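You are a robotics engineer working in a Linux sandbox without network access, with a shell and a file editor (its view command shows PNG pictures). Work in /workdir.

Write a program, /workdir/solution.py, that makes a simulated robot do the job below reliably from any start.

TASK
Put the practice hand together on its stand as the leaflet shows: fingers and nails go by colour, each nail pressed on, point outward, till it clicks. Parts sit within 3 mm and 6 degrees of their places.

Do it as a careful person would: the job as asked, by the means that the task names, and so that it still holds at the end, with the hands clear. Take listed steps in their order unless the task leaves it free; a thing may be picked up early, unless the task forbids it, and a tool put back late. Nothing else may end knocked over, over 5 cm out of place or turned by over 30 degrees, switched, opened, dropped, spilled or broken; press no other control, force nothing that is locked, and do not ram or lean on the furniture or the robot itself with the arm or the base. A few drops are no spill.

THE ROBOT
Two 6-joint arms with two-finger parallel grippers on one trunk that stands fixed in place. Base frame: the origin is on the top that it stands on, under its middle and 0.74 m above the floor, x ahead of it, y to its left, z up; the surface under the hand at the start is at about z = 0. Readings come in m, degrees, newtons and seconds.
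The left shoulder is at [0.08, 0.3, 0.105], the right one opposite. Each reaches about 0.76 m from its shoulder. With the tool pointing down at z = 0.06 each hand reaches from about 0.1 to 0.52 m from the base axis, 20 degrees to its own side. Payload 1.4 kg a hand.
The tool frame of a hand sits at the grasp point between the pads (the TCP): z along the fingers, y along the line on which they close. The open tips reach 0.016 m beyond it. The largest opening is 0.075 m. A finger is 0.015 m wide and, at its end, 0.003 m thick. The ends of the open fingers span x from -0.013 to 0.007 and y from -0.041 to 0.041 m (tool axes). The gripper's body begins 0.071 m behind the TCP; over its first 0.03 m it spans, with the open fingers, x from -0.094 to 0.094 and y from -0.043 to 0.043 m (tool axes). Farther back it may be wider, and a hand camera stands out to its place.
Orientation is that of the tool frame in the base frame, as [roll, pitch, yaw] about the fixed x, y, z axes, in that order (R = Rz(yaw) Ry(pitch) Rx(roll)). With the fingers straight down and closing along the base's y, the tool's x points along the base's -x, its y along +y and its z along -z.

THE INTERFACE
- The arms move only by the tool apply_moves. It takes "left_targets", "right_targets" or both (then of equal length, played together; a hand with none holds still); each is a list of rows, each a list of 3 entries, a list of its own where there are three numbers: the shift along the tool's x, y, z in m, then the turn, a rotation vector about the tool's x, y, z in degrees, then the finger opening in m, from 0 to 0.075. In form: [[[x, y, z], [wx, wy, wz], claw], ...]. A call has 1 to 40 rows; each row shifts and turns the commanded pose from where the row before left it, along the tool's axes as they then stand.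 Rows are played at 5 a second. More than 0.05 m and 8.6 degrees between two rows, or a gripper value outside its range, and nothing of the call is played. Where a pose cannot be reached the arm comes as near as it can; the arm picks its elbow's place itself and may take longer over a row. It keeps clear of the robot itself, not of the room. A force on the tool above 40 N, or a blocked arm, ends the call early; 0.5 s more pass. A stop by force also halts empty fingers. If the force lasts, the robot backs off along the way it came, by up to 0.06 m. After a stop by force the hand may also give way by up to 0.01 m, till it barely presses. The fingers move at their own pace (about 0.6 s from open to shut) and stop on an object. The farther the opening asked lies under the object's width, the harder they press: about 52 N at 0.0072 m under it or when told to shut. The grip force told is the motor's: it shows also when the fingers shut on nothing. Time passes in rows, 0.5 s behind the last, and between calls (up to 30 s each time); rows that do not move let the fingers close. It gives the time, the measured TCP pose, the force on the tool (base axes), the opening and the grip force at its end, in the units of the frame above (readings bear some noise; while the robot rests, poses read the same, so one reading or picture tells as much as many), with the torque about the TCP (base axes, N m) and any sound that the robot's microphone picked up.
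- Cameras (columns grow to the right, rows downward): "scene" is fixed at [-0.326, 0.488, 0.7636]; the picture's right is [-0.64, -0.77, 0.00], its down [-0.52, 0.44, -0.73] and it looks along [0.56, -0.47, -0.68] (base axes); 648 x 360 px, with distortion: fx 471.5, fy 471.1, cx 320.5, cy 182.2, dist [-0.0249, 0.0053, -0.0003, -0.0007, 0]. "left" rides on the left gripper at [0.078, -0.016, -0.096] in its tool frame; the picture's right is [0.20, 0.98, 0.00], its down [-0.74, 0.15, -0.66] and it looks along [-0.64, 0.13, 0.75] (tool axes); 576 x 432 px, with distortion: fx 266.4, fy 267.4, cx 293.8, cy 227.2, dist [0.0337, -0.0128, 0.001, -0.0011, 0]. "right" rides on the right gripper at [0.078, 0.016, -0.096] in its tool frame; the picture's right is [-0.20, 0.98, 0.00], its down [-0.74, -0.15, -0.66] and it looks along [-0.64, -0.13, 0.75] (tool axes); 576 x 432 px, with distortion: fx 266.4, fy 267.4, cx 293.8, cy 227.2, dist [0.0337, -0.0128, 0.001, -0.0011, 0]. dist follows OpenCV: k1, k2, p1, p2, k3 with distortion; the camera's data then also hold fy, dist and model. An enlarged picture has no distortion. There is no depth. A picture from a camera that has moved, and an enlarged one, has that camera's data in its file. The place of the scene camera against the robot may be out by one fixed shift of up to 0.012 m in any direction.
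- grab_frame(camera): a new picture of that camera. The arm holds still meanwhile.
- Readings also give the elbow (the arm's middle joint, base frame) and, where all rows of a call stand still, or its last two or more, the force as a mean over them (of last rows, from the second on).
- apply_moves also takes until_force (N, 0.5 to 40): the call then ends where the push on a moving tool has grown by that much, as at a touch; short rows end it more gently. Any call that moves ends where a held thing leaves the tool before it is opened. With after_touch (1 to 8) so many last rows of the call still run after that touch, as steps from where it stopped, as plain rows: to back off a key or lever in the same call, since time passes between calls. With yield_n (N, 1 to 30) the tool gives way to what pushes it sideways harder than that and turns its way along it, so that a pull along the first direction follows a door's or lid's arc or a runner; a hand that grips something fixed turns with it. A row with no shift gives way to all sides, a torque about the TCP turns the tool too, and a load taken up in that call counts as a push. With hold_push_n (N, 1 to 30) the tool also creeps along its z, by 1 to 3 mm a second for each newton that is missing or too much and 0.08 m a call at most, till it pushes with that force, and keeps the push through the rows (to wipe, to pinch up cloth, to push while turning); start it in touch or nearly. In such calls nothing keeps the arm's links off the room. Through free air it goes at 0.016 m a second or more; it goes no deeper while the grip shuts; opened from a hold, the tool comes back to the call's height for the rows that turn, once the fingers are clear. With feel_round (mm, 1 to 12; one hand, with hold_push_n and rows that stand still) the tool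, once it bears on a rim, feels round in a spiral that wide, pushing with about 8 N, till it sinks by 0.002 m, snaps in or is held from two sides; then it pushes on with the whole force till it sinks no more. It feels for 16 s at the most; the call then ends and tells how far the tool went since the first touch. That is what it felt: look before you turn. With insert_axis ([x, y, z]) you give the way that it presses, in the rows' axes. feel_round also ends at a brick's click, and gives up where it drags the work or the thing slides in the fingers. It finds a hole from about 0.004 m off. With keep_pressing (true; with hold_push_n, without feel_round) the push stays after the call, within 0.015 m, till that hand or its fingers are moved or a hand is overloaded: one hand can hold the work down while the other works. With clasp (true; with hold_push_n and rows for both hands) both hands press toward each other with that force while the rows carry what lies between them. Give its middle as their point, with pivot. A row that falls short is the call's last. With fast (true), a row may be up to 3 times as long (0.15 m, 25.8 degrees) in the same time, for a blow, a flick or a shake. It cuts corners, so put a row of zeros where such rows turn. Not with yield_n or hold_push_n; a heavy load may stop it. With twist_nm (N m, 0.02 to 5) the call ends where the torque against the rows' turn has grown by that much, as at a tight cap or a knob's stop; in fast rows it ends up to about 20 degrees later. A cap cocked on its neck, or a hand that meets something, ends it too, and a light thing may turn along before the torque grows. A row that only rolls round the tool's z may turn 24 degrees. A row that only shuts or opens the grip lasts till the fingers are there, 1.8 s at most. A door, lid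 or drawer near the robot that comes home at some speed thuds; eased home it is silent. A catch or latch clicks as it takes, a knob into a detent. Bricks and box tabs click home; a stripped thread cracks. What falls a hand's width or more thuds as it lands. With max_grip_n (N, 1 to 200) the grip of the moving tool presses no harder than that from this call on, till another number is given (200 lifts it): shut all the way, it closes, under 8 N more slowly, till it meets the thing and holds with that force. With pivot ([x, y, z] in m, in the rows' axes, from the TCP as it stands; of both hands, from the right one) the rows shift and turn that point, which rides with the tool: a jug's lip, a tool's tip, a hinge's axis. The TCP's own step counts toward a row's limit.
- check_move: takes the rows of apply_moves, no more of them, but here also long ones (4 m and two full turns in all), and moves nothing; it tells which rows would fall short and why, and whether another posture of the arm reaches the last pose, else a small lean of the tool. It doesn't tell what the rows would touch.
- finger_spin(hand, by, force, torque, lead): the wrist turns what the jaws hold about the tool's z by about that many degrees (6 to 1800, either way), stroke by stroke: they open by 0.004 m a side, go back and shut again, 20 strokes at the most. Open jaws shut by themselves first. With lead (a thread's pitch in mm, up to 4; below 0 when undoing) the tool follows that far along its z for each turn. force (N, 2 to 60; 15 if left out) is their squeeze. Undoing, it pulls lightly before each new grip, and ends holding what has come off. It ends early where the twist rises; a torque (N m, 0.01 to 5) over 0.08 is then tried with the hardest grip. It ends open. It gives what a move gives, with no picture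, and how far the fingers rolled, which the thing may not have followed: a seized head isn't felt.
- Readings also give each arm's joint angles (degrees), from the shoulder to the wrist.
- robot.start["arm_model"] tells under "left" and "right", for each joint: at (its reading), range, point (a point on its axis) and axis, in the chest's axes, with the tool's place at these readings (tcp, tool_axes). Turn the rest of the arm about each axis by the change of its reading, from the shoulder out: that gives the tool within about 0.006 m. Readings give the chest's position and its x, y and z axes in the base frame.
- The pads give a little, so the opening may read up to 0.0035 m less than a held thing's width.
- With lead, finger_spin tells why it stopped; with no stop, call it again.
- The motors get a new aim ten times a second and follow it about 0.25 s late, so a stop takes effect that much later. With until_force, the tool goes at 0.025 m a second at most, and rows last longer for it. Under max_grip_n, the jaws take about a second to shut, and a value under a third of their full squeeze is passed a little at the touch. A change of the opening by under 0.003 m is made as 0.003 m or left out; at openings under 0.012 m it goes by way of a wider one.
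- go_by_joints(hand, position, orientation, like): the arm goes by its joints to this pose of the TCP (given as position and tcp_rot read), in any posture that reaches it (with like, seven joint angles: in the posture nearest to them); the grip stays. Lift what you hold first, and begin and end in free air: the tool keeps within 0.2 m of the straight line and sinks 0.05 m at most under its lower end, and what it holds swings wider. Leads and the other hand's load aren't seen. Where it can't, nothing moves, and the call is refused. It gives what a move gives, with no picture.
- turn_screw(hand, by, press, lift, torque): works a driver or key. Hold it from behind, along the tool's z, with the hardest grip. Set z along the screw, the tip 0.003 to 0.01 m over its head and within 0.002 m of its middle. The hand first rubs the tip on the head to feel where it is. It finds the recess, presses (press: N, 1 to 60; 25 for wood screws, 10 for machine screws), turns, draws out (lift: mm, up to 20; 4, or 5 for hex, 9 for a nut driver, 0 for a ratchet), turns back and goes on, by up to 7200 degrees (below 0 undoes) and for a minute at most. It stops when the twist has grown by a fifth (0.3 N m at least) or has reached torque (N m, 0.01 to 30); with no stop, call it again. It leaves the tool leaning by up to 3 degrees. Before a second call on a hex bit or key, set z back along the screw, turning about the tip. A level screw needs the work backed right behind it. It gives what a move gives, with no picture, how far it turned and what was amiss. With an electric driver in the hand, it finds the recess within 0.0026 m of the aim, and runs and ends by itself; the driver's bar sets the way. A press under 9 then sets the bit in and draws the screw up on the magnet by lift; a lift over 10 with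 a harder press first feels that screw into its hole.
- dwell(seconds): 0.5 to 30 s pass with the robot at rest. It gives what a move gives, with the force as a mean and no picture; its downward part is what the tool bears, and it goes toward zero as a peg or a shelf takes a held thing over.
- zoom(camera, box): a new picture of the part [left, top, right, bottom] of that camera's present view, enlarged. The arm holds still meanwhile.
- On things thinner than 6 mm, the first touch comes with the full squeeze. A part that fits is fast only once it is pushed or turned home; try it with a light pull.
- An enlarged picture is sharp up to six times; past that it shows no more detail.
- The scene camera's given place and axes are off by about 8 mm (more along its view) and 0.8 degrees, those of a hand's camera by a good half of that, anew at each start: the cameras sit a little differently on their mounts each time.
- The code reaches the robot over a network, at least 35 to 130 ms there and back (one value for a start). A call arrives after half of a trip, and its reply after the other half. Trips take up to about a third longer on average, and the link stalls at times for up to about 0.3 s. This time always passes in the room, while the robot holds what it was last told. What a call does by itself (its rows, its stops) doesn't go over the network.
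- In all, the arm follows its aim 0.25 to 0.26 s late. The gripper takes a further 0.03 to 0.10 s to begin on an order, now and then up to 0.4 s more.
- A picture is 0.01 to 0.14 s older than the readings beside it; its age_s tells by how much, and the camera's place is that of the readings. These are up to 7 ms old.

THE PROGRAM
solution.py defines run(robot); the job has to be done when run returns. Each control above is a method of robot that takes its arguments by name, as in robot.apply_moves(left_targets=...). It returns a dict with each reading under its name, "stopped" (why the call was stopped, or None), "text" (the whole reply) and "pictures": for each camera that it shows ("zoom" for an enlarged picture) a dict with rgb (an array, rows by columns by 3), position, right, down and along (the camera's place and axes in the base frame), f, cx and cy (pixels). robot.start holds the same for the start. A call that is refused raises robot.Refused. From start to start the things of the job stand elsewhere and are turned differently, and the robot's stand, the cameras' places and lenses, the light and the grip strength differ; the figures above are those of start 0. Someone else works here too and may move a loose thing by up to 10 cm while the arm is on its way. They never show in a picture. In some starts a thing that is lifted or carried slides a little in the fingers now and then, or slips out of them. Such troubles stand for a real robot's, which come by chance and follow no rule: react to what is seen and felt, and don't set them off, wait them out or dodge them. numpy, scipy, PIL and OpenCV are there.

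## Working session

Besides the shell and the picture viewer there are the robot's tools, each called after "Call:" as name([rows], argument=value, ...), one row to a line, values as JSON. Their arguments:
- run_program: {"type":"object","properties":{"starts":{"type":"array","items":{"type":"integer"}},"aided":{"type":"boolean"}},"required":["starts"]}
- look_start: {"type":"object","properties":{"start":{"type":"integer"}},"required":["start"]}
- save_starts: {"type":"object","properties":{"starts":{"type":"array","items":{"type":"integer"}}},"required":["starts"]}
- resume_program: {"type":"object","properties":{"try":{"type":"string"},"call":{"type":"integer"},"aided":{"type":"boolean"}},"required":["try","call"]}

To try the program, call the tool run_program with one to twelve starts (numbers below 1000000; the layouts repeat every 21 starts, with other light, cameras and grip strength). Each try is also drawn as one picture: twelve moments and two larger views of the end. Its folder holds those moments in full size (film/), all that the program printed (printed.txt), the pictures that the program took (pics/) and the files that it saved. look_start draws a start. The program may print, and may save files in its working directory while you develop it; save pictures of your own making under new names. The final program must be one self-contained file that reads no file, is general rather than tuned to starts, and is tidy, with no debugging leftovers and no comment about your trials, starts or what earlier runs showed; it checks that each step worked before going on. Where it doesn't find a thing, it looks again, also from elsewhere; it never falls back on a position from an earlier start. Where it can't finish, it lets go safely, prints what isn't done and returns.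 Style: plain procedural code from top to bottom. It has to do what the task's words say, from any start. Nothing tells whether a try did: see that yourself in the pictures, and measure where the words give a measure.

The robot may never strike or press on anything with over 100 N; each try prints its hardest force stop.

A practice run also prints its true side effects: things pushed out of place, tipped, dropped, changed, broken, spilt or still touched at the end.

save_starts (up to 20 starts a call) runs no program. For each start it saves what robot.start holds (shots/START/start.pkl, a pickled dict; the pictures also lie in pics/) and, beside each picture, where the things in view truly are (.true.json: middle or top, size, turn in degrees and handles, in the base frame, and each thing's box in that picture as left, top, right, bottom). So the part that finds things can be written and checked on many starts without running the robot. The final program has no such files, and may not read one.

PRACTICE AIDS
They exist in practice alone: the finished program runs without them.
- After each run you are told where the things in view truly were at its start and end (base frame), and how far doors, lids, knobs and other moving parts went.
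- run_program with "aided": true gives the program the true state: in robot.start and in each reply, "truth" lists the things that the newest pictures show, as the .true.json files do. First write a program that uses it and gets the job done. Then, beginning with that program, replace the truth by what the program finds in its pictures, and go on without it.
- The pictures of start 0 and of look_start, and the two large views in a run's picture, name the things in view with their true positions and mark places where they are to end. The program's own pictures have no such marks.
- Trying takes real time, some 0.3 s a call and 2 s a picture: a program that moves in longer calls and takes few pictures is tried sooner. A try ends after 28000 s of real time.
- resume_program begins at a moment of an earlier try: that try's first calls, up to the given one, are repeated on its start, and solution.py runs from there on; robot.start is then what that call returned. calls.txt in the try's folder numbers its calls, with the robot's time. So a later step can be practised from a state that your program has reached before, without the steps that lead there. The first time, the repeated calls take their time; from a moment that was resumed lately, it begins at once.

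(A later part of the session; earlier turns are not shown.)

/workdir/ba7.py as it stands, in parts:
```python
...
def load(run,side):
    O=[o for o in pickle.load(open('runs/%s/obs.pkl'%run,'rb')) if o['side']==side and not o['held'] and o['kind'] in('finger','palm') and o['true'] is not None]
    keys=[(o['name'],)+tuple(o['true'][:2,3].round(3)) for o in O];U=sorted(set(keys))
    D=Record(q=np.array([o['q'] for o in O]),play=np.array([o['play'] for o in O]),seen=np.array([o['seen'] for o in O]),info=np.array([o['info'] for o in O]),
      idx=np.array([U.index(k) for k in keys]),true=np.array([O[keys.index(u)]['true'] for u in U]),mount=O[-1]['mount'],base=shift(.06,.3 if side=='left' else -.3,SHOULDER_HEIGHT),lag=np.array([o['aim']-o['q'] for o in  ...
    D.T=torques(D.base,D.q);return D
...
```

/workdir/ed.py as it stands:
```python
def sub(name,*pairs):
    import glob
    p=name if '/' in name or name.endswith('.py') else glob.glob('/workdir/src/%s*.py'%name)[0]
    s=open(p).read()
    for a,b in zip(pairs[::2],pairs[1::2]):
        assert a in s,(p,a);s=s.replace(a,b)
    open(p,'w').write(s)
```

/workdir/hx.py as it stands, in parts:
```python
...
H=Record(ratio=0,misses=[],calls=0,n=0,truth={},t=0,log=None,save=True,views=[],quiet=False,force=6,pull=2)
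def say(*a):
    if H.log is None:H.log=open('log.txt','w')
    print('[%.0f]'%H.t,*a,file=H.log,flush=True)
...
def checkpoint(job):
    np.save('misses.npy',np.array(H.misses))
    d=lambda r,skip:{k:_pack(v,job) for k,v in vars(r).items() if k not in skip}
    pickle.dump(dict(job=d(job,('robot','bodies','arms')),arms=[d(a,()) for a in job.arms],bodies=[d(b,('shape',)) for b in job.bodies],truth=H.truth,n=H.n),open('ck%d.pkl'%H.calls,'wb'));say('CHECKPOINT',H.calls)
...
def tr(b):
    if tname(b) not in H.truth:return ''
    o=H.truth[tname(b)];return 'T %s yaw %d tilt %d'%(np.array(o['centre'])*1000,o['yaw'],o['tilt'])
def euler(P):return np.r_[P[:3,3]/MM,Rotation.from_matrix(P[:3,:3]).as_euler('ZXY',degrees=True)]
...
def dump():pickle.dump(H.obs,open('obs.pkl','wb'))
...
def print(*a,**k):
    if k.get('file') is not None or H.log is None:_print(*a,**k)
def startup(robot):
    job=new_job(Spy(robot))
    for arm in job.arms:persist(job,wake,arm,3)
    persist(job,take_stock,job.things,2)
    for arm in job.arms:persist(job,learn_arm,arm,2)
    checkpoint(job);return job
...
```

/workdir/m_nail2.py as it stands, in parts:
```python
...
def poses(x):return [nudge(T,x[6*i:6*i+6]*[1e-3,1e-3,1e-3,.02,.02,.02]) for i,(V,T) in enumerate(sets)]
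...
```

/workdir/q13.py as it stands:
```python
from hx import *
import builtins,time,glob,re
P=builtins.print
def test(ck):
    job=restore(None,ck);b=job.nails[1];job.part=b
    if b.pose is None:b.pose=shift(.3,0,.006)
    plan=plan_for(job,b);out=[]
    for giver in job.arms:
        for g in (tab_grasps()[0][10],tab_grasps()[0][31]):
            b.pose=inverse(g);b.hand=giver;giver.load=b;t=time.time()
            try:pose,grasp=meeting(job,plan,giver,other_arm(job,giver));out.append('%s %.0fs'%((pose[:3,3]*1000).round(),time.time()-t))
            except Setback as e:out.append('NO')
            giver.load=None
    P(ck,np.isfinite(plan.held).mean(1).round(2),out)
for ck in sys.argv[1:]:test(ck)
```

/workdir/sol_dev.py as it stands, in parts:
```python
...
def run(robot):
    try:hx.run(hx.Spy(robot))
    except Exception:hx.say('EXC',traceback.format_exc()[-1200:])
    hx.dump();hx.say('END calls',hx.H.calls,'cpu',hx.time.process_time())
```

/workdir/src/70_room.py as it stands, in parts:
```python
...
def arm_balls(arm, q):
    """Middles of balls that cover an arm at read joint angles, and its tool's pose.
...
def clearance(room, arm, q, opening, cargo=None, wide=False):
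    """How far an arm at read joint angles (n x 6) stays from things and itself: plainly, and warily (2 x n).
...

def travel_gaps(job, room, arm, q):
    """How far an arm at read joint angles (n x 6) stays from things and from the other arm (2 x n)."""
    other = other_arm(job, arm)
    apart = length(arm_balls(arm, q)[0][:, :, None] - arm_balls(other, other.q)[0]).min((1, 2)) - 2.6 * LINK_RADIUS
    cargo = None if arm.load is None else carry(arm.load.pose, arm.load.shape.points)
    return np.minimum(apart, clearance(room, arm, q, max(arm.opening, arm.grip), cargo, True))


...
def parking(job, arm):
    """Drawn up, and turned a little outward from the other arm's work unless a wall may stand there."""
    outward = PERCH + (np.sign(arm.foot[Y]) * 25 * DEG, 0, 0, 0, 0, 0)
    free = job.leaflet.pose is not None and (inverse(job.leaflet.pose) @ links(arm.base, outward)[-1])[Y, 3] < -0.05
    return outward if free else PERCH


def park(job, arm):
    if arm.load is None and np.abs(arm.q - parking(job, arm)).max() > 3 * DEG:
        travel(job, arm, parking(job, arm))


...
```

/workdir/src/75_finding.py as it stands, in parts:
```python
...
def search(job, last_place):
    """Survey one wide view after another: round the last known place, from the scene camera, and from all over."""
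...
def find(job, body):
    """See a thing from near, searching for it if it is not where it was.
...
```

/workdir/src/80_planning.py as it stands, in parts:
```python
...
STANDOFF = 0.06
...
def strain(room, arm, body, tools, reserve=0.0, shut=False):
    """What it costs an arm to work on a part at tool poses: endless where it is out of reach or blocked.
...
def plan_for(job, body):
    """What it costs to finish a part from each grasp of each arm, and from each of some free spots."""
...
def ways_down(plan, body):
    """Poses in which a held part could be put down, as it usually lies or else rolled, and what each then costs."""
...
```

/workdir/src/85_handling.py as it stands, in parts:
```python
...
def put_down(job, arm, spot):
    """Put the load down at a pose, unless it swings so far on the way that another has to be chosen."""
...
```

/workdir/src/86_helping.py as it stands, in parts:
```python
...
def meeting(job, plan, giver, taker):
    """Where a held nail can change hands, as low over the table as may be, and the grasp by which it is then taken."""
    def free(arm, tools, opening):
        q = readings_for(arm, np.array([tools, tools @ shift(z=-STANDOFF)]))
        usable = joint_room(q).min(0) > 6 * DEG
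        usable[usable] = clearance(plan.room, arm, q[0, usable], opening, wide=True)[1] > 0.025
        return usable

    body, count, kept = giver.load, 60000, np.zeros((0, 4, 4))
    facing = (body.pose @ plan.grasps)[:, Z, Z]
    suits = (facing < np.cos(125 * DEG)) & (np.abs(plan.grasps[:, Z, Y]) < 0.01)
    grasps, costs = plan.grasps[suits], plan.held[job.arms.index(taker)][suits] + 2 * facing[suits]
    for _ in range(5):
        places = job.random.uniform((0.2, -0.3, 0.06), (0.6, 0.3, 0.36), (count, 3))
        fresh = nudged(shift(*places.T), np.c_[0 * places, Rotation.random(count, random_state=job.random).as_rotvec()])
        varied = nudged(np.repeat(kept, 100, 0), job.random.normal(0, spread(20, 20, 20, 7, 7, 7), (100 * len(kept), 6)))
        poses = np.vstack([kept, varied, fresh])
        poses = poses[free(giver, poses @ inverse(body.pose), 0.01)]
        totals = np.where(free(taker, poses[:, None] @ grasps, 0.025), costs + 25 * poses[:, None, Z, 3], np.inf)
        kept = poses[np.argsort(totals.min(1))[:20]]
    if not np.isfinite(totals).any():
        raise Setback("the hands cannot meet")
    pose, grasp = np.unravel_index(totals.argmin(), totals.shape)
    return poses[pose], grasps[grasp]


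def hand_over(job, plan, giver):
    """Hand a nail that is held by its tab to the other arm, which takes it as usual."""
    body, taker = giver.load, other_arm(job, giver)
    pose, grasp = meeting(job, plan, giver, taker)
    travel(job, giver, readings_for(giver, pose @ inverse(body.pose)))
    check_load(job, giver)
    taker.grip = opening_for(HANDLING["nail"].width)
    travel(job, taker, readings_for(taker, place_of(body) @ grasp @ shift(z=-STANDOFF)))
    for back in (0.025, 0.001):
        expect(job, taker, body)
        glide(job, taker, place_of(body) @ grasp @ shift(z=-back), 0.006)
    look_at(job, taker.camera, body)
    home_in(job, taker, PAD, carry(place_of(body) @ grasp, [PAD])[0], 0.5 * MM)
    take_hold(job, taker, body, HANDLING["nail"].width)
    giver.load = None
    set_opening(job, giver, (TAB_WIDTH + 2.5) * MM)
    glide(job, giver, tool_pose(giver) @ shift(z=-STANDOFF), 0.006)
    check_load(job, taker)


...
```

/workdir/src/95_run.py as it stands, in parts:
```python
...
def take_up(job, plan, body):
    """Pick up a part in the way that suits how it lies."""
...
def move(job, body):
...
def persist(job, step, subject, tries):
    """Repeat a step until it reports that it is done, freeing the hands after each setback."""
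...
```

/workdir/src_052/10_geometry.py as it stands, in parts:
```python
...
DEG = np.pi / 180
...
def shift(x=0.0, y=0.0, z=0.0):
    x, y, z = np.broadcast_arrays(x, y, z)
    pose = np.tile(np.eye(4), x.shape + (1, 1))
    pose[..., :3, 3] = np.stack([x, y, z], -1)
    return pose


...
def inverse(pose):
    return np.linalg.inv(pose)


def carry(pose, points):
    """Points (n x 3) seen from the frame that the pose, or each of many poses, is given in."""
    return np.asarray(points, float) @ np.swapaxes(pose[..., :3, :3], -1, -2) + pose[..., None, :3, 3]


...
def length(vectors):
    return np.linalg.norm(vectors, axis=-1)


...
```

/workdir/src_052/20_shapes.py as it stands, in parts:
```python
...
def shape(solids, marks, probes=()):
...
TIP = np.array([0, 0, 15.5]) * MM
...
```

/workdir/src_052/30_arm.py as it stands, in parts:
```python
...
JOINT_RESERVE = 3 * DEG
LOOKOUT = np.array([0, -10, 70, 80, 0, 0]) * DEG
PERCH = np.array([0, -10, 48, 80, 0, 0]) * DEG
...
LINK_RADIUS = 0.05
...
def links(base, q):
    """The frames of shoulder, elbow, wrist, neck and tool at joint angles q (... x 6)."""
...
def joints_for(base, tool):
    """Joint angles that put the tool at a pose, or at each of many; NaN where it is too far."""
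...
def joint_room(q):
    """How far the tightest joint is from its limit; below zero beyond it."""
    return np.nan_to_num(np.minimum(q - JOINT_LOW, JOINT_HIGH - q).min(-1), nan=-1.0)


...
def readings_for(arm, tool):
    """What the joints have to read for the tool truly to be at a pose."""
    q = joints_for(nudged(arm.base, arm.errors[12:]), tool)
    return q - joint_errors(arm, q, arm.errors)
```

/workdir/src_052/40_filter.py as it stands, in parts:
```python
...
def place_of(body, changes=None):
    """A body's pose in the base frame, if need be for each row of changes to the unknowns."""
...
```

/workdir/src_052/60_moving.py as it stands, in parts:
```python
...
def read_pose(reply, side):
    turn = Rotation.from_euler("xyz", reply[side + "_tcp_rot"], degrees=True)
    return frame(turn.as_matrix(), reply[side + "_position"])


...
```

```bash
cd /workdir && python3 - <<'E'
from ed import sub
sub('86','''    def free(arm, tools, opening):
        q = readings_for(arm, np.array([tools, tools @ shift(z=-STANDOFF)]))
        usable = joint_room(q).min(0) > 6 * DEG
        usable[usable] = clearance(plan.room, arm, q[0, usable], opening, wide=True)[1] > 0.025
        return usable
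''','''    def free(arm, tools, others):
        q = readings_for(arm, np.array([tools, tools @ shift(z=-STANDOFF)]))
        usable = joint_room(q).min(0) > 6 * DEG
        q, others = q[0, usable], np.broadcast_to(others, usable.shape + others.shape[-2:])[usable]
        usable[usable] = (clearance(plan.room, arm, q, 0.025, wide=True)[1] > 0.025) & (gap_to_arm(arm, q, others) > 0.01)
        return usable
''','''        poses = poses[free(giver, poses @ inverse(body.pose), 0.01)]
        totals = np.where(free(taker, poses[:, None] @ grasps, 0.025), costs + 25 * poses[:, None, Z, 3], np.inf)
''','''        poses = poses[free(giver, poses @ inverse(body.pose), arm_balls(taker, taker.q)[0])]
        giving = arm_balls(giver, readings_for(giver, poses @ inverse(body.pose)))[0][:, None, :-3]
        totals = np.where(free(taker, poses[:, None] @ grasps, giving), costs + 25 * poses[:, None, Z, 3], np.inf)
''','''    pose, grasp = meeting(job, plan, giver, taker)
''','''    park(job, taker)
    pose, grasp = meeting(job, plan, giver, taker)
''')
sub('70','''def travel_gaps(job, room, arm, q):''','''def gap_to_arm(arm, q, balls):
    """How far an arm at read joint angles (n x 6) stays from the balls of another."""
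    return length(arm_balls(arm, q)[0][:, :, None] - balls[..., None, :, :]).min((1, 2)) - 2.6 * LINK_RADIUS


def travel_gaps(job, room, arm, q):''','''    apart = length(arm_balls(arm, q)[0][:, :, None] - arm_balls(other, other.q)[0]).min((1, 2)) - 2.6 * LINK_RADIUS
''','''    apart = gap_to_arm(arm, q, arm_balls(other, other.q)[0])
''')
sub('q13.py',"    plan=plan_for(job,b);","    for a in job.arms:a.q=parking(job,a)\n    plan=plan_for(job,b);")
E
python3 q13.py 052_start475/ck471.pkl 052_start479/ck398.pkl 052_start492/ck398.pkl 052_start504/ck508.pkl 052_start510/ck423.pkl; grep -av "^\[[0-9]*\] fit" runs/052_start490/log.txt | grep -a "SETBACK\|CHECK\|DONE\|FAIL\|examine.*finger True" | cut -c1-150 | head -40
```

```text
052_start475/ck471.pkl [0.7 0.9] ['[ 437. -349.   91.] 3s', '[ 388. -312.  128.] 3s', '[260. -53. 165.] 3s', '[ 387. -345.  116.] 3s']
052_start479/ck398.pkl [0.7 0.9] ['[ 492. -279.  101.] 3s', '[ 448. -236.  124.] 3s', '[ 326. -111.   89.] 3s', '[ 340. -177.   84.] 3s']
052_start492/ck398.pkl [0.7 0.7] ['[394. 182.  82.] 3s', '[473. 291. 103.] 3s', '[495. 307.  86.] 3s', '[401. 169. 147.] 3s']
052_start504/ck508.pkl [0.7 0.7] ['[420. 159.  96.] 3s', '[480.  45.  97.] 3s', '[ 322. -132.   74.] 3s', '[450.   5. 108.] 3s']
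052_start510/ck423.pkl [0.8 0.7] ['[606.  68.  86.] 4s', '[607.  53.  92.] 4s', '[504.   9. 105.] 4s', '[556.  59.  98.] 4s']
[155] CHECKPOINT 85
[193] SETBACK the right arm stopped short
[306] SETBACK the palm slipped out of the jaws
[394] DONE palm TRUE off [-0.5 -0.1  0.   0. ] tilt 0
[394] CHECKPOINT 223
[403] examine red finger True 0.67 lead 0.29 [65.6 81.2  1.5 94.6  0.5 -0.6] T [40. 78.  8.] yaw 95 tilt 0
[445] DONE red finger TRUE off [ 0.2  0.3 -0.5 -0.2] tilt 0
[445] CHECKPOINT 263
[448] examine yellow finger True 0.72 lead 0.30 [290.5  36.1   0.8  -0.    1.   -2.7] T [289.  70.   8.] yaw 0 tilt 0
[500] DONE yellow finger TRUE off [ 0.5 -0.6 -0.5  0.8] tilt 0
[500] CHECKPOINT 314
[504] examine green finger True 0.68 lead 0.27 [109.9 158.3  -0.6 -53.6   0.8   2.9] T [142. 179.   8.] yaw -53 tilt 0
[531] SETBACK something is in the way of the right hand
[600] DONE green finger TRUE off [-0.8 -0.  -0.5 -1.5] tilt 0
[600] CHECKPOINT 395
[603] examine blue finger True 0.82 lead 0.47 [402.1 157.1   1.  114.7   0.4   1.5] T [369. 141.   8.] yaw 115 tilt 0
[660] DONE blue finger TRUE off [-1.  -0.4 -0.5 -0.2] tilt 0
[660] CHECKPOINT 442
[666] examine purple finger True 0.66 lead 0.44 [215.1  86.8   0.6 168.3   2.1  -1.2] T [210.  59.   8.] yaw 169 tilt 0
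[683] SETBACK the purple finger slipped out of the jaws
[699] examine purple finger True 0.46 lead 0.04 [ 170.7  101.6   14.9 -121.1   -0.2 -174.2] T [195.  88.   8.] yaw 59 tilt 180
[825] SETBACK something is in the way of the left hand
[844] SETBACK the purple finger is not where it was
[848] examine purple finger True 0.46 lead 0.02 [193.2  97.5  14.9  20.4  -1.3 127.8] T [189. 124.   8.] yaw 131 tilt 90
[896] SETBACK the purple finger is not where it was
[900] examine purple finger True 0.47 lead 0.04 [268.2  64.5   9.2  26.3   2.   87.3] T [263.  91.   8.] yaw 139 tilt 90
[910] SETBACK something is in the way of the left hand
[931] SETBACK the purple finger is not where it was
[936] examine purple finger True 0.40 lead 0.05 [267.4  63.8   9.1  27.2   2.3  87.2] T [262.  90.   8.] yaw 140 tilt 90
[993] SETBACK the purple finger is not where it was
[997] examine purple finger True 0.63 lead 0.41 [284.1   6.7  10.6 -32.1  -1.7  90.4] T [307.  26.   8.] yaw 80 tilt 90
[1038] SETBACK the purple finger slipped out of the jaws
[1044] examine purple finger True 0.48 lead 0.09 [318.8  69.3  15.3  48.5  -2.6 160.2] T [300.  88.   8.] yaw -130 tilt 180
[1116] SETBACK the purple finger is not where it was
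[1135] examine purple finger True 0.32 lead 0.03 [292.3 109.4   1.7 -60.1   1.9  -3.4] T [318. 123.   8.] yaw 120 tilt 180
[1189] DONE purple finger TRUE off [  1.   54.7  -0.5 178. ] tilt 180
[1189] CHECKPOINT 681
[1362] DONE red nail TRUE off [ 0.3 -0.7  1.8 -1. ] tilt 4
[1362] CHECKPOINT 796
[1542] examine yellow finger True 0.16 lead 0.16 [458.7 -41.3  13.1  21.1   6.4  -0.9] T [450.  -3.  20.] yaw 13 tilt 0
```

```bash
cd /workdir && ls shots/0 shots/0/pics; python3 - <<'E'
import json,glob
for s in list(range(21))+[21,22,23,41,42,64,86,108]:
    fs=glob.glob(f'shots/{s}/**/*.true.json',recursive=True);o={}
    for f in fs:
        d=json.load(open(f));d=d if isinstance(d,list) else d.get('things') or list(d.values())[0]
        for t in d:o[t['name']]=t
    print(s,s%21,[(n.split()[0][0]+n.split()[-1][0],t['tilt'],round(t['centre'][2]*1000)) for n,t in sorted(o.items()) if ('nail' in n and not 22<=t['tilt']<=26) or ('ball' in n and t['tilt']>3)])
E
```

```text
shots/0:
pics
start.pkl

shots/0/pics:
000_left.json
000_left.png
000_left.true.json
000_right.json
000_right.png
000_right.true.json
000_scene.json
000_scene.png
000_scene.true.json
0 0 []
1 1 [('gn', 170, 6)]
2 2 [('bn', 42, 11), ('gn', 0, 20), ('yn', 41, 9)]
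3 3 []
4 4 [('rn', 0, 12)]
5 5 [('bn', 42, 11)]
6 6 [('bn', 0, 20), ('rn', 0, 20)]
7 7 [('pn', 42, 5), ('rn', 170, 6)]
8 8 [('bn', 0, 6), ('gn', 0, 20)]
9 9 []
10 10 [('pn', 0, 20)]
11 11 [('bn', 170, 6)]
12 12 [('bn', 42, 5), ('pn', 0, 20)]
13 13 []
14 14 [('gn', 170, 6)]
15 15 []
16 16 []
17 17 [('rn', 0, 20)]
18 18 [('rn', 0, 20)]
19 19 [('gn', 0, 20)]
20 20 [('gn', 170, 6)]
21 0 []
22 1 [('gn', 170, 6)]
23 2 [('bn', 42, 11), ('gn', 0, 20)]
41 20 [('gn', 170, 6)]
42 0 []
64 1 [('gn', 170, 6)]
86 2 [('bn', 42, 11), ('gn', 0, 20), ('yn', 41, 9)]
108 3 []
```

```bash
cd /workdir && cat > solution.py <<'E'
import sys; sys.path.insert(0,'/workdir')
import hx,traceback
from hx import *
def spoil(job,body,target):
    if not body.seen:find(job,body)
    if body.pose[Z,Z]<np.cos((abs(target)-25)*DEG) and not body.hand:return True
    plan=plan_for(job,body)
    if not body.hand:take_up(job,plan,body)
    arm=body.hand;grasp=inverse(body.pose)
    spots,costs=ways_down(plan,body)
    rolls=np.arctan2(-spots[:,Z,X],spots[:,Z,Z])/DEG
    costs=np.abs(np.abs(rolls)-target)/5+strain(plan.room,arm,body,spots@grasp,JOINT_RESERVE/2)+2*length(spots[:,:3,3]-place_of(body)[:3,3])
    say('SPOIL',euler(spots[costs.argmin()]))
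    put_down(job,arm,spots[costs.argmin()]);body.seen=False
    return False
def mend(job,body):
    if not body.seen and not body.hand:find(job,body)
    say('MEND',body.name,euler(place_of(body)),tr(body))
    if not body.hand and body.pose[Z,Z]>.9:return True
    move(job,body);return False
def run(robot):
    try:
        job=startup(robot)
        persist(job,lambda job,b:find(job,b) or True,job.palm,2)
        for body,target in zip(job.fingers[1:4],(90,170,90)):
            job.part=body
            persist(job,spoil,body,4);say('SPOILT',tr(body))
            say('RESULT',persist(job,mend,body,6),tr(body));checkpoint(job)
    except Exception:hx.say('EXC',traceback.format_exc()[-1200:])
    hx.dump();hx.say('END calls',hx.H.calls,'cpu',hx.time.process_time())
E
```

```text
(no output)
```

Call:
run_program(starts=[1008,1023,1017,1021], aided=true)

```text
start 1008: the program ran to its end; ended at 155 s after 86 calls; force stops 0; side effects: none; picture: runs/055_start1008/film.png
truly, at the start (base frame, m): hand stand middle [0.361, 0.152, 0.015], turned -92.0 degrees; practice palm middle [0.232, 0.361, 0.011], turned -76.0 degrees; red ball thumb middle [0.146, 0.213, 0.008], turned 160.0 degrees; yellow ball finger middle [0.155, -0.029, 0.008], turned -75.0 degrees; green ball finger middle [0.227, -0.212, 0.008], turned -52.0 degrees; blue ball finger middle [0.256, 0.008, 0.008], turned 85.0 degrees; purple ball finger middle [0.096, -0.099, 0.008], turned 86.0 degrees; red almond nail middle [0.276, -0.124, 0.006], turned -138.0 degrees; yellow almond nail middle [0.446, -0.213, 0.006], turned 86.0 degrees; blue almond nail middle [0.491, -0.132, 0.006], turned -138.0 degrees; purple almond nail middle [0.398, -0.103, 0.006], turned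 114.0 degrees; tip holder middle [0.347, -0.105, 0.01], turned 90.0 degrees; leaflet middle [0.628, 0.22, 0.133], turned -86.0 degrees; tall glass middle [0.69, -0.399, 0.075], turned -90.0 degrees; art brush middle [0.705, -0.385, 0.125], turned 5.0 degrees; art brush middle [0.697, -0.418, 0.126], turned -72.0 degrees
truly, at the end (base frame, m): hand stand middle [0.361, 0.152, 0.015], turned -92.0 degrees; practice palm middle [0.232, 0.361, 0.011], turned -76.0 degrees; green ball finger middle [0.227, -0.212, 0.008], turned -52.0 degrees; blue ball finger middle [0.256, 0.008, 0.008], turned 85.0 degrees; purple ball finger middle [0.096, -0.099, 0.008], turned 86.0 degrees; red almond nail middle [0.276, -0.124, 0.006], turned -138.0 degrees; yellow almond nail middle [0.446, -0.213, 0.006], turned 86.0 degrees; blue almond nail middle [0.491, -0.132, 0.006], turned -138.0 degrees; purple almond nail middle [0.398, -0.103, 0.006], turned 114.0 degrees; leaflet middle [0.628, 0.22, 0.133], turned -86.0 degrees

start 1023: the program ran to its end; ended at 117 s after 63 calls; force stops 0; side effects: none; picture: runs/055_start1023/film.png
truly, at the start (base frame, m): hand stand middle [0.488, -0.037, 0.015], turned 5.0 degrees; practice palm middle [0.753, 0.042, 0.011], turned 115.0 degrees; red ball thumb middle [0.231, -0.161, 0.008], turned -89.0 degrees; yellow ball finger middle [0.317, 0.17, 0.008], turned 21.0 degrees; green ball finger middle [0.202, 0.166, 0.008], turned 75.0 degrees; blue ball finger middle [0.375, 0.158, 0.008], turned -13.0 degrees; purple ball finger middle [0.197, 0.032, 0.008], turned 32.0 degrees; red almond nail middle [0.321, -0.154, 0.006], turned 138.0 degrees; yellow almond nail middle [0.257, 0.083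, 0.006], turned -43.0 degrees; green almond nail middle [0.33, -0.009, 0.006], turned -147.0 degrees; blue almond nail middle [0.247, -0.113, 0.006], turned -116.0 degrees; purple almond nail middle [0.148, -0.178, 0.006], turned -81.0 degrees; leaflet middle [0.514, -0.322, 0.133], turned -175.0 degrees; tip holder middle [0.245, -0.047, 0.01], turned 0.0 degrees
truly, at the end (base frame, m): hand stand middle [0.488, -0.037, 0.015], turned 5.0 degrees; practice palm middle [0.753, 0.042, 0.011], turned 115.0 degrees; red ball thumb middle [0.231, -0.161, 0.008], turned -89.0 degrees; yellow ball finger middle [0.317, 0.17, 0.008], turned 21.0 degrees; green ball finger middle [0.202, 0.166, 0.008], turned 75.0 degrees; blue ball finger middle [0.375, 0.158, 0.008], turned -13.0 degrees; purple ball finger middle [0.197, 0.032, 0.008], turned 32.0 degrees; red almond nail middle [0.321, -0.154, 0.006], turned 138.0 degrees; yellow almond nail middle [0.257, 0.083, 0.006], turned -43.0 degrees; green almond nail middle [0.33, -0.009, 0.006], turned -147.0 degrees; blue almond nail middle [0.247, -0.113, 0.006], turned -116.0 degrees; purple almond nail middle [0.148, -0.178, 0.006], turned -81.0 degrees; leaflet middle [0.514, -0.322, 0.133], turned -175.0 degrees; tip holder middle [0.245, -0.047, 0.01], turned 0.0 degrees

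start 1017: the program ran to its end; ended at 195 s after 113 calls; force stops 0; side effects: none; picture: runs/055_start1017/film.png
truly, at the start (base frame, m): hand stand middle [0.376, 0.197, 0.015], turned 40.0 degrees; practice palm middle [0.533, 0.365, 0.011], turned -67.0 degrees; red ball thumb middle [0.08, -0.123, 0.008], turned -158.0 degrees; yellow ball finger middle [0.164, 0.122, 0.008], turned 44.0 degrees; green ball finger middle [-0.026, 0.116, 0.008], turned -40.0 degrees; blue ball finger middle [0.189, 0.165, 0.008], turned 42.0 degrees; purple ball finger middle [0.138, 0.042, 0.008], turned 50.0 degrees; red almond nail middle [0.342, 0.009, 0.006], turned 21.0 degrees; yellow almond nail middle [0.081, -0.021, 0.006], turned 156.0 degrees; green almond nail middle [0.217, 0.058, 0.006], turned -174.0 degrees; blue almond nail middle [0.313, -0.044, 0.006], turned 12.0 degrees; purple almond nail middle [0.346, -0.078, 0.006], turned 20.0 degrees; art brush middle [0.262, -0.452, 0.125], turned -40.0 degrees; art brush middle [0.259, -0.465, 0.126], turned -37.0 degrees; tall glass middle [0.242, -0.452, 0.075], turned -135.0 degrees; art brush middle [0.244, -0.473, 0.126], turned -85.0 degrees
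truly, at the end (base frame, m): hand stand middle [0.376, 0.197, 0.015], turned 40.0 degrees; practice palm middle [0.533, 0.365, 0.011], turned -67.0 degrees; red ball thumb middle [0.08, -0.123, 0.008], turned -158.0 degrees; yellow ball finger middle [0.164, 0.122, 0.008], turned 44.0 degrees; green ball finger middle [-0.026, 0.116, 0.008], turned -40.0 degrees; blue ball finger middle [0.189, 0.165, 0.008], turned 42.0 degrees; purple ball finger middle [0.138, 0.042, 0.008], turned 50.0 degrees; red almond nail middle [0.342, 0.009, 0.006], turned 21.0 degrees; yellow almond nail middle [0.081, -0.021, 0.006], turned 156.0 degrees; green almond nail middle [0.217, 0.058, 0.006], turned -174.0 degrees; blue almond nail middle [0.313, -0.044, 0.006], turned 12.0 degrees; purple almond nail middle [0.346, -0.078, 0.006], turned 20.0 degrees; art brush middle [0.244, -0.473, 0.126], turned -85.0 degrees; art brush middle [0.232, -0.47, 0.126], turned -117.0 degrees; leaflet middle [0.623, -0.003, 0.133], turned -133.0 degrees; tall glass middle [0.242, -0.452, 0.075], turned -135.0 degrees

start 1021: the program ran to its end; ended at 112 s after 64 calls; force stops 0; side effects: none; picture: runs/055_start1021/film.png
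truly, at the start (base frame, m): hand stand middle [0.364, -0.204, 0.015], turned 133.0 degrees; practice palm middle [0.218, 0.024, 0.011], turned 67.0 degrees; red ball thumb middle [0.679, -0.539, 0.008], turned 129.0 degrees; yellow ball finger middle [0.395, -0.441, 0.008], turned 111.0 degrees; green ball finger middle [0.569, -0.578, 0.008], turned -88.0 degrees; blue ball finger middle [0.271, -0.399, 0.008], turned 113.0 degrees; purple ball finger middle [0.464, -0.508, 0.008], turned -136.0 degrees; red almond nail middle [0.469, -0.395, 0.006], turned -51.0 degrees; yellow almond nail middle [0.616, -0.529, 0.006], turned -162.0 degrees; green almond nail middle [0.541, -0.232, 0.006], turned -8.0 degrees; blue almond nail middle [0.494, -0.454, 0.006], turned 35.0 degrees; purple almond nail middle [0.547, -0.431, 0.006], turned 168.0 degrees; leaflet middle [0.484, 0.039, 0.133], turned -46.0 degrees; cotton bud pot middle [0.065, 0.631, 0.048], turned -45.0 degrees
truly, at the end (base frame, m): hand stand middle [0.364, -0.204, 0.015], turned 133.0 degrees; practice palm middle [0.218, 0.024, 0.011], turned 67.0 degrees; red ball thumb middle [0.679, -0.539, 0.008], turned 129.0 degrees; yellow ball finger middle [0.395, -0.441, 0.008], turned 111.0 degrees; green ball finger middle [0.569, -0.578, 0.008], turned -88.0 degrees; blue ball finger middle [0.271, -0.399, 0.008], turned 113.0 degrees; purple ball finger middle [0.464, -0.508, 0.008], turned -136.0 degrees; red almond nail middle [0.469, -0.395, 0.006], turned -51.0 degrees; yellow almond nail middle [0.616, -0.529, 0.006], turned -162.0 degrees; green almond nail middle [0.541, -0.232, 0.006], turned -8.0 degrees; blue almond nail middle [0.494, -0.454, 0.006], turned 35.0 degrees; purple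 almond nail middle [0.547, -0.431, 0.006], turned 168.0 degrees; leaflet middle [0.482, 0.038, 0.133], turned -45.0 degrees
```

```bash
cd /workdir; tail -n 18 runs/055_start1023/log.txt | cut -c1-200; grep -a "SETBACK\|STOP\|END GAP\|DESYNC" runs/055_*/log.txt | cut -c1-200; head -c 1500 runs/055_start1021/calls.txt
```

```text
[94] survey 24 right 2 1 0 1 1 1 0 1 0 2 1 3 0 0
[94] fit 25 right purple finger m0.97 n93 s1.8 [-0.1 -0.1  0.4 -0.1  0.1  0. ]
[102] glimpse red nail 0.94 True 0.77 30 [ 319.9 -153.8    5.9  157.1  -24.5   -0.4]
[102] glimpse green nail 0.99 True 0.56 28 [ 328.5  -10.7    5.9 -120.5  -24.2   -0. ]
[102] glimpse blue nail 1.00 True 1.00 72 [ 247.6 -113.     5.8 -116.8  -24.5   -0. ]
[102] survey 26 right 2 1 0 1 1 1 0 1 0 0 1 1 0 0
[102] fit 27 right red finger m0.99 n94 s2.6 [-0.4  0.2  0.4  0.5  0.2 -0.1]
[102] CHECKPOINT 60
[117] examine palm True 0.65 lead 0.65 [746.1  46.8  -0.5 114.8  -0.3  -0.6] T [753.  42.  11.] yaw 115 tilt 0
[117] guessed 28 m0.98 n110
[117] EXC Traceback (most recent call last):
  File "solution.py", line 27, in run
    persist(job,spoil,body,4);say('SPOILT',tr(body))
    ~~~~~~~^^^^^^^^^^^^^^^^^^
  File "/workdir/v/all.py", line 2576, in persist
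TypeError: spoil() missing 1 required positional argument: 'target'

[117] END calls 63 cpu 23.614831436
1 0.9 s go_by_joints
2 3.5 s apply_moves
3 4.9 s apply_moves
4 5.0 s zoom
5 6.1 s apply_moves
6 6.1 s zoom
7 7.4 s apply_moves
8 7.5 s zoom
9 10.0 s apply_moves
10 10.8 s go_by_joints
11 14.4 s apply_moves
12 15.9 s apply_moves
13 15.9 s zoom
14 17.2 s apply_moves
15 17.3 s zoom
16 18.3 s apply_moves
17 18.4 s zoom
18 22.9 s apply_moves
19 22.9 s zoom
20 23.0 s zoom
21 23.1 s zoom
22 23.2 s zoom
23 23.3 s zoom
24 23.4 s zoom
25 23.5 s zoom
26 23.6 s zoom
27 23.6 s zoom
28 29.4 s apply_moves
29 33.5 s apply_moves
30 33.6 s zoom
31 34.5 s zoom
32 39.0 s apply_moves
33 39.1 s zoom
34 41.0 s zoom
35 44.2 s apply_moves
36 44.3 s zoom
37 45.5 s zoom
38 52.4 s apply_moves
39 55.6 s apply_moves
40 55.7 s zoom
41 56.5 s zoom
42 59.9 s apply_moves
43 60.0 s zoom
44 61.5 s zoom
45 67.5 s apply_moves
46 72.8 s apply_moves
47 72.8 s zoom
48 73.9 s zoom
49 80.3 s apply_moves
50 80.3 s zoom
51 81.3 s zoom
52 86.3 s apply_moves
53 86.4 s zoom
54 88.0 s zoom
55 94.8 s apply_moves
56 96.0 s apply_moves
57 96.1 s zoom
58 97.4 s zoom
59 104.2 s apply_moves
60 107.6 s apply_moves
61 107.7 s zoom
62 108.6 s zoom
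63 112.0 s apply_moves
64 112.1 s zoom
```

View /workdir/runs/055_start1021/film.png

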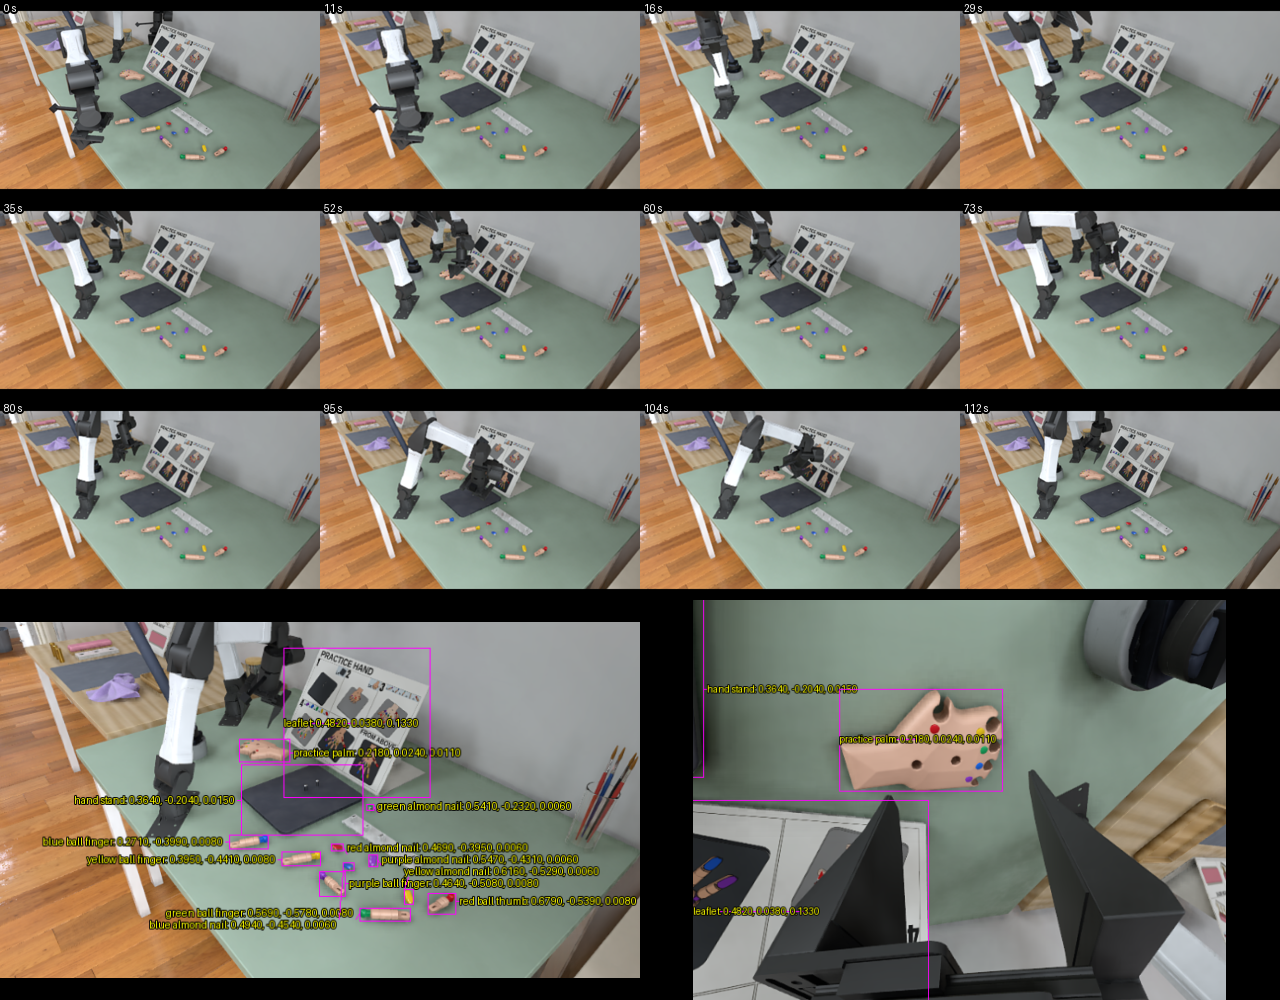

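```bash
cd /workdir && python3 - <<'E'
import pickle,glob,numpy as np
for d in ['runs/055_start1021']:
    for o in pickle.load(open(d+'/obs.pkl','rb')):
        if o['name']=='leaflet' and o['true'] is not None:print(o['t'],o['side'],o['true'][:2,3])
import re
for d in sorted(glob.glob('runs/05[25]_*')):
    cks=sorted(glob.glob(d+'/ck*.pkl'),key=lambda f:int(re.search(r'ck(\d+)',f).group(1)))
    L=[pickle.load(open(c,'rb'))['truth'].get('leaflet',{}) for c in (cks[0],cks[-1])] if 0 else None
E
python3 - <<'E'
import sys;sys.path.insert(0,'/workdir')
from hx import *
import builtins,re,json
for d in sorted(glob.glob('/workdir/runs/05[25]_*')):
    cks=sorted(glob.glob(d+'/ck*.pkl'),key=lambda f:int(re.search(r'ck(\d+)',f).group(1)));s=int(d.split('start')[1])
    t0=[t for t in json.load(open('/workdir/shots/%d/pics/000_scene.true.json'%(s%21))) if t['name']=='leaflet'] if 1 else 0
    L=[pickle.load(open(c,'rb'))['truth'].get('leaflet',{}) for c in (cks[0],cks[-1])]
    builtins.print(s,s%21,[(t.get('centre'),t.get('yaw')) for t in t0+L])
E
grep -av "^\[[0-9]*\] fit" runs/055_start1021/log.txt | grep -a "survey\|renew\|GAP" | cut -c1-120
```

```text
33.5 left [0.482 0.038]
55.6 left [0.482 0.038]
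59.9 left [0.482 0.038]
72.8 right [0.482 0.038]
80.3 right [0.482 0.038]
86.3 right [0.482 0.038]
107.6 right [0.482 0.038]
[1] renewed left [0.08, -0.11, -0.28, 0.11, -0.0, 0.07]
[11] renewed right [-0.03, -0.1, -0.29, 0.13, -0.09, -0.02]
[23] survey 7 scene 23 20 ? 18 19 18 18 18 18 16 19 16 19 19
[34] survey 8 left 8 6 ? 4 11 8 8 7 7 7 10 4 8 8
[39] survey 10 left 5 2 3 3 5 2 3 5 2 4 4 4 3 3
[44] survey 12 left 4 3 4 3 5 3 3 3 4 5 5 3 5 4
[56] survey 14 left 4 3 4 2 5 3 4 3 4 5 5 2 5 4
[60] survey 16 left 3 3 3 3 4 2 3 3 3 2 4 7 4 3
[73] survey 18 right 2 2 4 3 5 4 5 4 5 3 4 5 3 2
[80] survey 20 right 2 2 4 3 5 5 6 4 5 4 5 7 4 3
[86] survey 22 right 2 2 4 3 5 5 6 4 5 4 4 6 3 3
[96] survey 24 right 2 2 4 3 5 5 5 5 5 4 4 6 3 3
[108] survey 26 right 2 2 4 3 5 5 5 4 5 4 4 6 3 3Traceback (most recent call last):
  File "<stdin>", line 6, in <module>
TypeError: string indices must be integers, not 'str'
```

```bash
cd /workdir && python3 - <<'E'
import sys;sys.path.insert(0,'/workdir')
from hx import *
import builtins,re,json
for d in sorted(glob.glob('/workdir/runs/05[25]_*')):
    cks=sorted(glob.glob(d+'/ck*.pkl'),key=lambda f:int(re.search(r'ck(\d+)',f).group(1)));s=int(d.split('start')[1])
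    j=json.load(open('/workdir/shots/%d/pics/000_scene.true.json'%(s%21)));j=j.get('things') or list(j.values())[0]
    t0=[t for t in j if t['name']=='leaflet']
    L=[pickle.load(open(c,'rb'))['truth'].get('leaflet',{}) for c in (cks[0],cks[-1])]
    builtins.print(s,s%21,[(t.get('centre',[])[:2],t.get('yaw')) for t in t0+L])
base=shift(.06,.3,.105)
s=pickle.load(open('/workdir/shots/13/start.pkl','rb'));q0=joints_for(base,read_pose(s,'left'));builtins.print(q0/DEG)
for a,b in ((q0,LOOKOUT),(LOOKOUT,PERCH)):
  for q in np.linspace(a,b,4):T=links(base,q)[-1];builtins.print(carry(T,[TIP,(-.094,0,-.08),(.094,0,-.09)])[:,[0,2]].ravel()*1000)
E
```

```text
475 13 [([0.484, 0.039], -46.0), ([0.482, 0.037], -45.0), ([0.482, 0.037], -45.0)]
479 17 [([0.556, 0.057], -44.0), ([0.556, 0.057], -44.0), ([0.556, 0.057], -44.0)]
490 7 [([0.59, -0.332], 172.0), ([0.59, -0.332], 172.0), ([0.59, -0.332], 172.0)]
492 9 [([0.623, -0.003], -133.0), ([0.623, -0.003], -133.0), ([0.623, -0.003], -133.0)]
504 0 [([0.628, 0.22], -86.0), ([0.628, 0.22], -86.0), ([0.628, 0.22], -86.0)]
505 1 [([0.58, -0.344], 175.0), ([0.58, -0.344], 175.0), ([0.58, -0.344], 175.0)]
506 2 [([0.446, -0.352], -178.0), ([0.446, -0.352], -178.0), ([0.446, -0.352], -178.0)]
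510 6 [([0.455, -0.334], -173.0), ([0.455, -0.334], -173.0), ([0.455, -0.334], -173.0)]
512 8 [([0.629, 0.271], -85.0), ([0.629, 0.271], -85.0), ([0.629, 0.271], -85.0)]
518 14 [([0.536, -0.321], -170.0), ([0.536, -0.321], -170.0), ([0.536, -0.321], -170.0)]
519 15 [([0.51, -0.326], -174.0), ([0.514, -0.322], -175.0), ([0.514, -0.322], -175.0)]
520 16 [([0.517, -0.346], -174.0), ([0.517, -0.346], -174.0), ([0.517, -0.346], -174.0)]
1008 0 [([0.628, 0.22], -86.0), ([0.628, 0.22], -86.0), ([0.628, 0.22], -86.0)]
1017 9 [([0.623, -0.003], -133.0), ([0.623, -0.003], -133.0), ([0.623, -0.003], -133.0)]
1021 13 [([0.484, 0.039], -46.0), ([0.482, 0.038], -45.0), ([0.482, 0.038], -45.0)]
1023 15 [([0.51, -0.326], -174.0), ([0.514, -0.322], -175.0), ([0.514, -0.322], -175.0)]
[-0.6  4.3 99.6 76.9 -0.2 -0.7]
[304.5 112.5 399.8 206.7 212.  219.3]
[335.8 172.9 406.3 286.9 220.8 255. ]
[350.6 242.  392.3 369.3 219.5 294.7]
[347.1 315.2 357.7 448.8 207.2 335.6]
[347.1 315.2 357.7 448.8 207.2 335.6]
[350.8 355.6 344.3 489.4 209.6 357.9]
[349.5 396.1 325.9 528.  209.  380.4]
[342.9 436.1 302.7 563.9 205.6 402.6]
```

```bash
cd /workdir && sed -i 's/persist(job,spoil,body,4)/persist(job,lambda j,b:spoil(j,b,target),body,4)/' solution.py && cp solution.py sol_roll.py
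```

```text
(no output)
```

Call:
run_program(starts=[1008,1023,1021], aided=true)

```text
start 1008: the program ran to its end; ended at 565 s after 394 calls; force stops 0; side effects: none; picture: runs/056_start1008/film.png
truly, at the start (base frame, m): hand stand middle [0.361, 0.152, 0.015], turned -92.0 degrees; practice palm middle [0.232, 0.361, 0.011], turned -76.0 degrees; red ball thumb middle [0.146, 0.213, 0.008], turned 160.0 degrees; yellow ball finger middle [0.155, -0.029, 0.008], turned -75.0 degrees; green ball finger middle [0.227, -0.212, 0.008], turned -52.0 degrees; blue ball finger middle [0.256, 0.008, 0.008], turned 85.0 degrees; purple ball finger middle [0.096, -0.099, 0.008], turned 86.0 degrees; red almond nail middle [0.276, -0.124, 0.006], turned -138.0 degrees; yellow almond nail middle [0.446, -0.213, 0.006], turned 86.0 degrees; blue almond nail middle [0.491, -0.132, 0.006], turned -138.0 degrees; purple almond nail middle [0.398, -0.103, 0.006], turned 114.0 degrees; tip holder middle [0.347, -0.105, 0.01], turned 90.0 degrees; leaflet middle [0.628, 0.22, 0.133], turned -86.0 degrees; tall glass middle [0.69, -0.399, 0.075], turned -90.0 degrees; art brush middle [0.705, -0.385, 0.125], turned 5.0 degrees; art brush middle [0.697, -0.418, 0.126], turned -72.0 degrees
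truly, at the end (base frame, m): hand stand middle [0.361, 0.152, 0.015], turned -92.0 degrees; practice palm middle [0.232, 0.361, 0.011], turned -76.0 degrees; yellow ball finger middle [0.183, -0.041, 0.008], turned -106.0 degrees; green ball finger middle [0.219, -0.163, 0.008], turned -145.0 degrees; blue ball finger middle [0.223, 0.005, 0.008], turned -124.0 degrees; purple ball finger middle [0.064, -0.146, 0.008], turned 83.0 degrees; red almond nail middle [0.276, -0.124, 0.006], turned -138.0 degrees; yellow almond nail middle [0.446, -0.213, 0.006], turned 86.0 degrees; blue almond nail middle [0.491, -0.132, 0.006], turned -138.0 degrees; purple almond nail middle [0.398, -0.103, 0.006], turned 114.0 degrees; tip holder middle [0.347, -0.105, 0.01], turned 90.0 degrees; leaflet middle [0.628, 0.22, 0.133], turned -86.0 degrees

start 1023: the program ran to its end; ended at 550 s after 327 calls; force stops 0; side effects: none; picture: runs/056_start1023/film.png
truly, at the start (base frame, m): hand stand middle [0.488, -0.037, 0.015], turned 5.0 degrees; practice palm middle [0.753, 0.042, 0.011], turned 115.0 degrees; red ball thumb middle [0.231, -0.161, 0.008], turned -89.0 degrees; yellow ball finger middle [0.317, 0.17, 0.008], turned 21.0 degrees; green ball finger middle [0.202, 0.166, 0.008], turned 75.0 degrees; blue ball finger middle [0.375, 0.158, 0.008], turned -13.0 degrees; purple ball finger middle [0.197, 0.032, 0.008], turned 32.0 degrees; red almond nail middle [0.321, -0.154, 0.006], turned 138.0 degrees; yellow almond nail middle [0.257, 0.083, 0.006], turned -43.0 degrees; green almond nail middle [0.33, -0.009, 0.006], turned -147.0 degrees; blue almond nail middle [0.247, -0.113, 0.006], turned -116.0 degrees; purple almond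 nail middle [0.148, -0.178, 0.006], turned -81.0 degrees; leaflet middle [0.514, -0.322, 0.133], turned -175.0 degrees; tip holder middle [0.245, -0.047, 0.01], turned 0.0 degrees
truly, at the end (base frame, m): hand stand middle [0.488, -0.037, 0.015], turned 5.0 degrees; practice palm middle [0.753, 0.042, 0.011], turned 115.0 degrees; red ball thumb middle [0.231, -0.161, 0.008], turned -89.0 degrees; yellow ball finger middle [0.111, 0.125, 0.008], turned 17.0 degrees; green ball finger middle [0.26, 0.135, 0.008], turned 84.0 degrees; blue ball finger middle [0.416, 0.17, 0.008], turned 62.0 degrees; purple ball finger middle [0.197, 0.032, 0.008], turned 32.0 degrees; red almond nail middle [0.321, -0.154, 0.006], turned 138.0 degrees; yellow almond nail middle [0.257, 0.083, 0.006], turned -43.0 degrees; green almond nail middle [0.33, -0.009, 0.006], turned -147.0 degrees; blue almond nail middle [0.247, -0.113, 0.006], turned -116.0 degrees; purple almond nail middle [0.148, -0.178, 0.006], turned -81.0 degrees; tip holder middle [0.245, -0.047, 0.01], turned 0.0 degrees; leaflet middle [0.514, -0.322, 0.133], turned -175.0 degrees

start 1021: the program ran to its end; ended at 497 s after 346 calls; force stops 0; side effects: none; picture: runs/056_start1021/film.png
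truly, at the start (base frame, m): hand stand middle [0.364, -0.204, 0.015], turned 133.0 degrees; practice palm middle [0.218, 0.024, 0.011], turned 67.0 degrees; red ball thumb middle [0.679, -0.539, 0.008], turned 129.0 degrees; yellow ball finger middle [0.395, -0.441, 0.008], turned 111.0 degrees; green ball finger middle [0.569, -0.578, 0.008], turned -88.0 degrees; blue ball finger middle [0.271, -0.399, 0.008], turned 113.0 degrees; purple ball finger middle [0.464, -0.508, 0.008], turned -136.0 degrees; red almond nail middle [0.469, -0.395, 0.006], turned -51.0 degrees; yellow almond nail middle [0.616, -0.529, 0.006], turned -162.0 degrees; green almond nail middle [0.541, -0.232, 0.006], turned -8.0 degrees; blue almond nail middle [0.494, -0.454, 0.006], turned 35.0 degrees; purple almond nail middle [0.547, -0.431, 0.006], turned 168.0 degrees; leaflet middle [0.484, 0.039, 0.133], turned -46.0 degrees; cotton bud pot middle [0.065, 0.631, 0.048], turned -45.0 degrees
truly, at the end (base frame, m): hand stand middle [0.364, -0.204, 0.015], turned 133.0 degrees; practice palm middle [0.218, 0.024, 0.011], turned 67.0 degrees; red ball thumb middle [0.679, -0.539, 0.008], turned 129.0 degrees; yellow ball finger middle [0.382, -0.456, 0.008], turned 130.0 degrees; green ball finger middle [0.478, -0.599, 0.008], turned 28.0 degrees; blue ball finger middle [0.241, -0.377, 0.008], turned 99.0 degrees; purple ball finger middle [0.464, -0.508, 0.008], turned -136.0 degrees; red almond nail middle [0.469, -0.395, 0.006], turned -52.0 degrees; yellow almond nail middle [0.616, -0.529, 0.006], turned -162.0 degrees; green almond nail middle [0.541, -0.232, 0.006], turned -8.0 degrees; blue almond nail middle [0.494, -0.454, 0.006], turned 35.0 degrees; purple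 almond nail middle [0.547, -0.431, 0.006], turned 168.0 degrees; tip holder middle [0.567, -0.359, 0.01], turned 135.0 degrees; leaflet middle [0.482, 0.038, 0.133], turned -45.0 degrees
```

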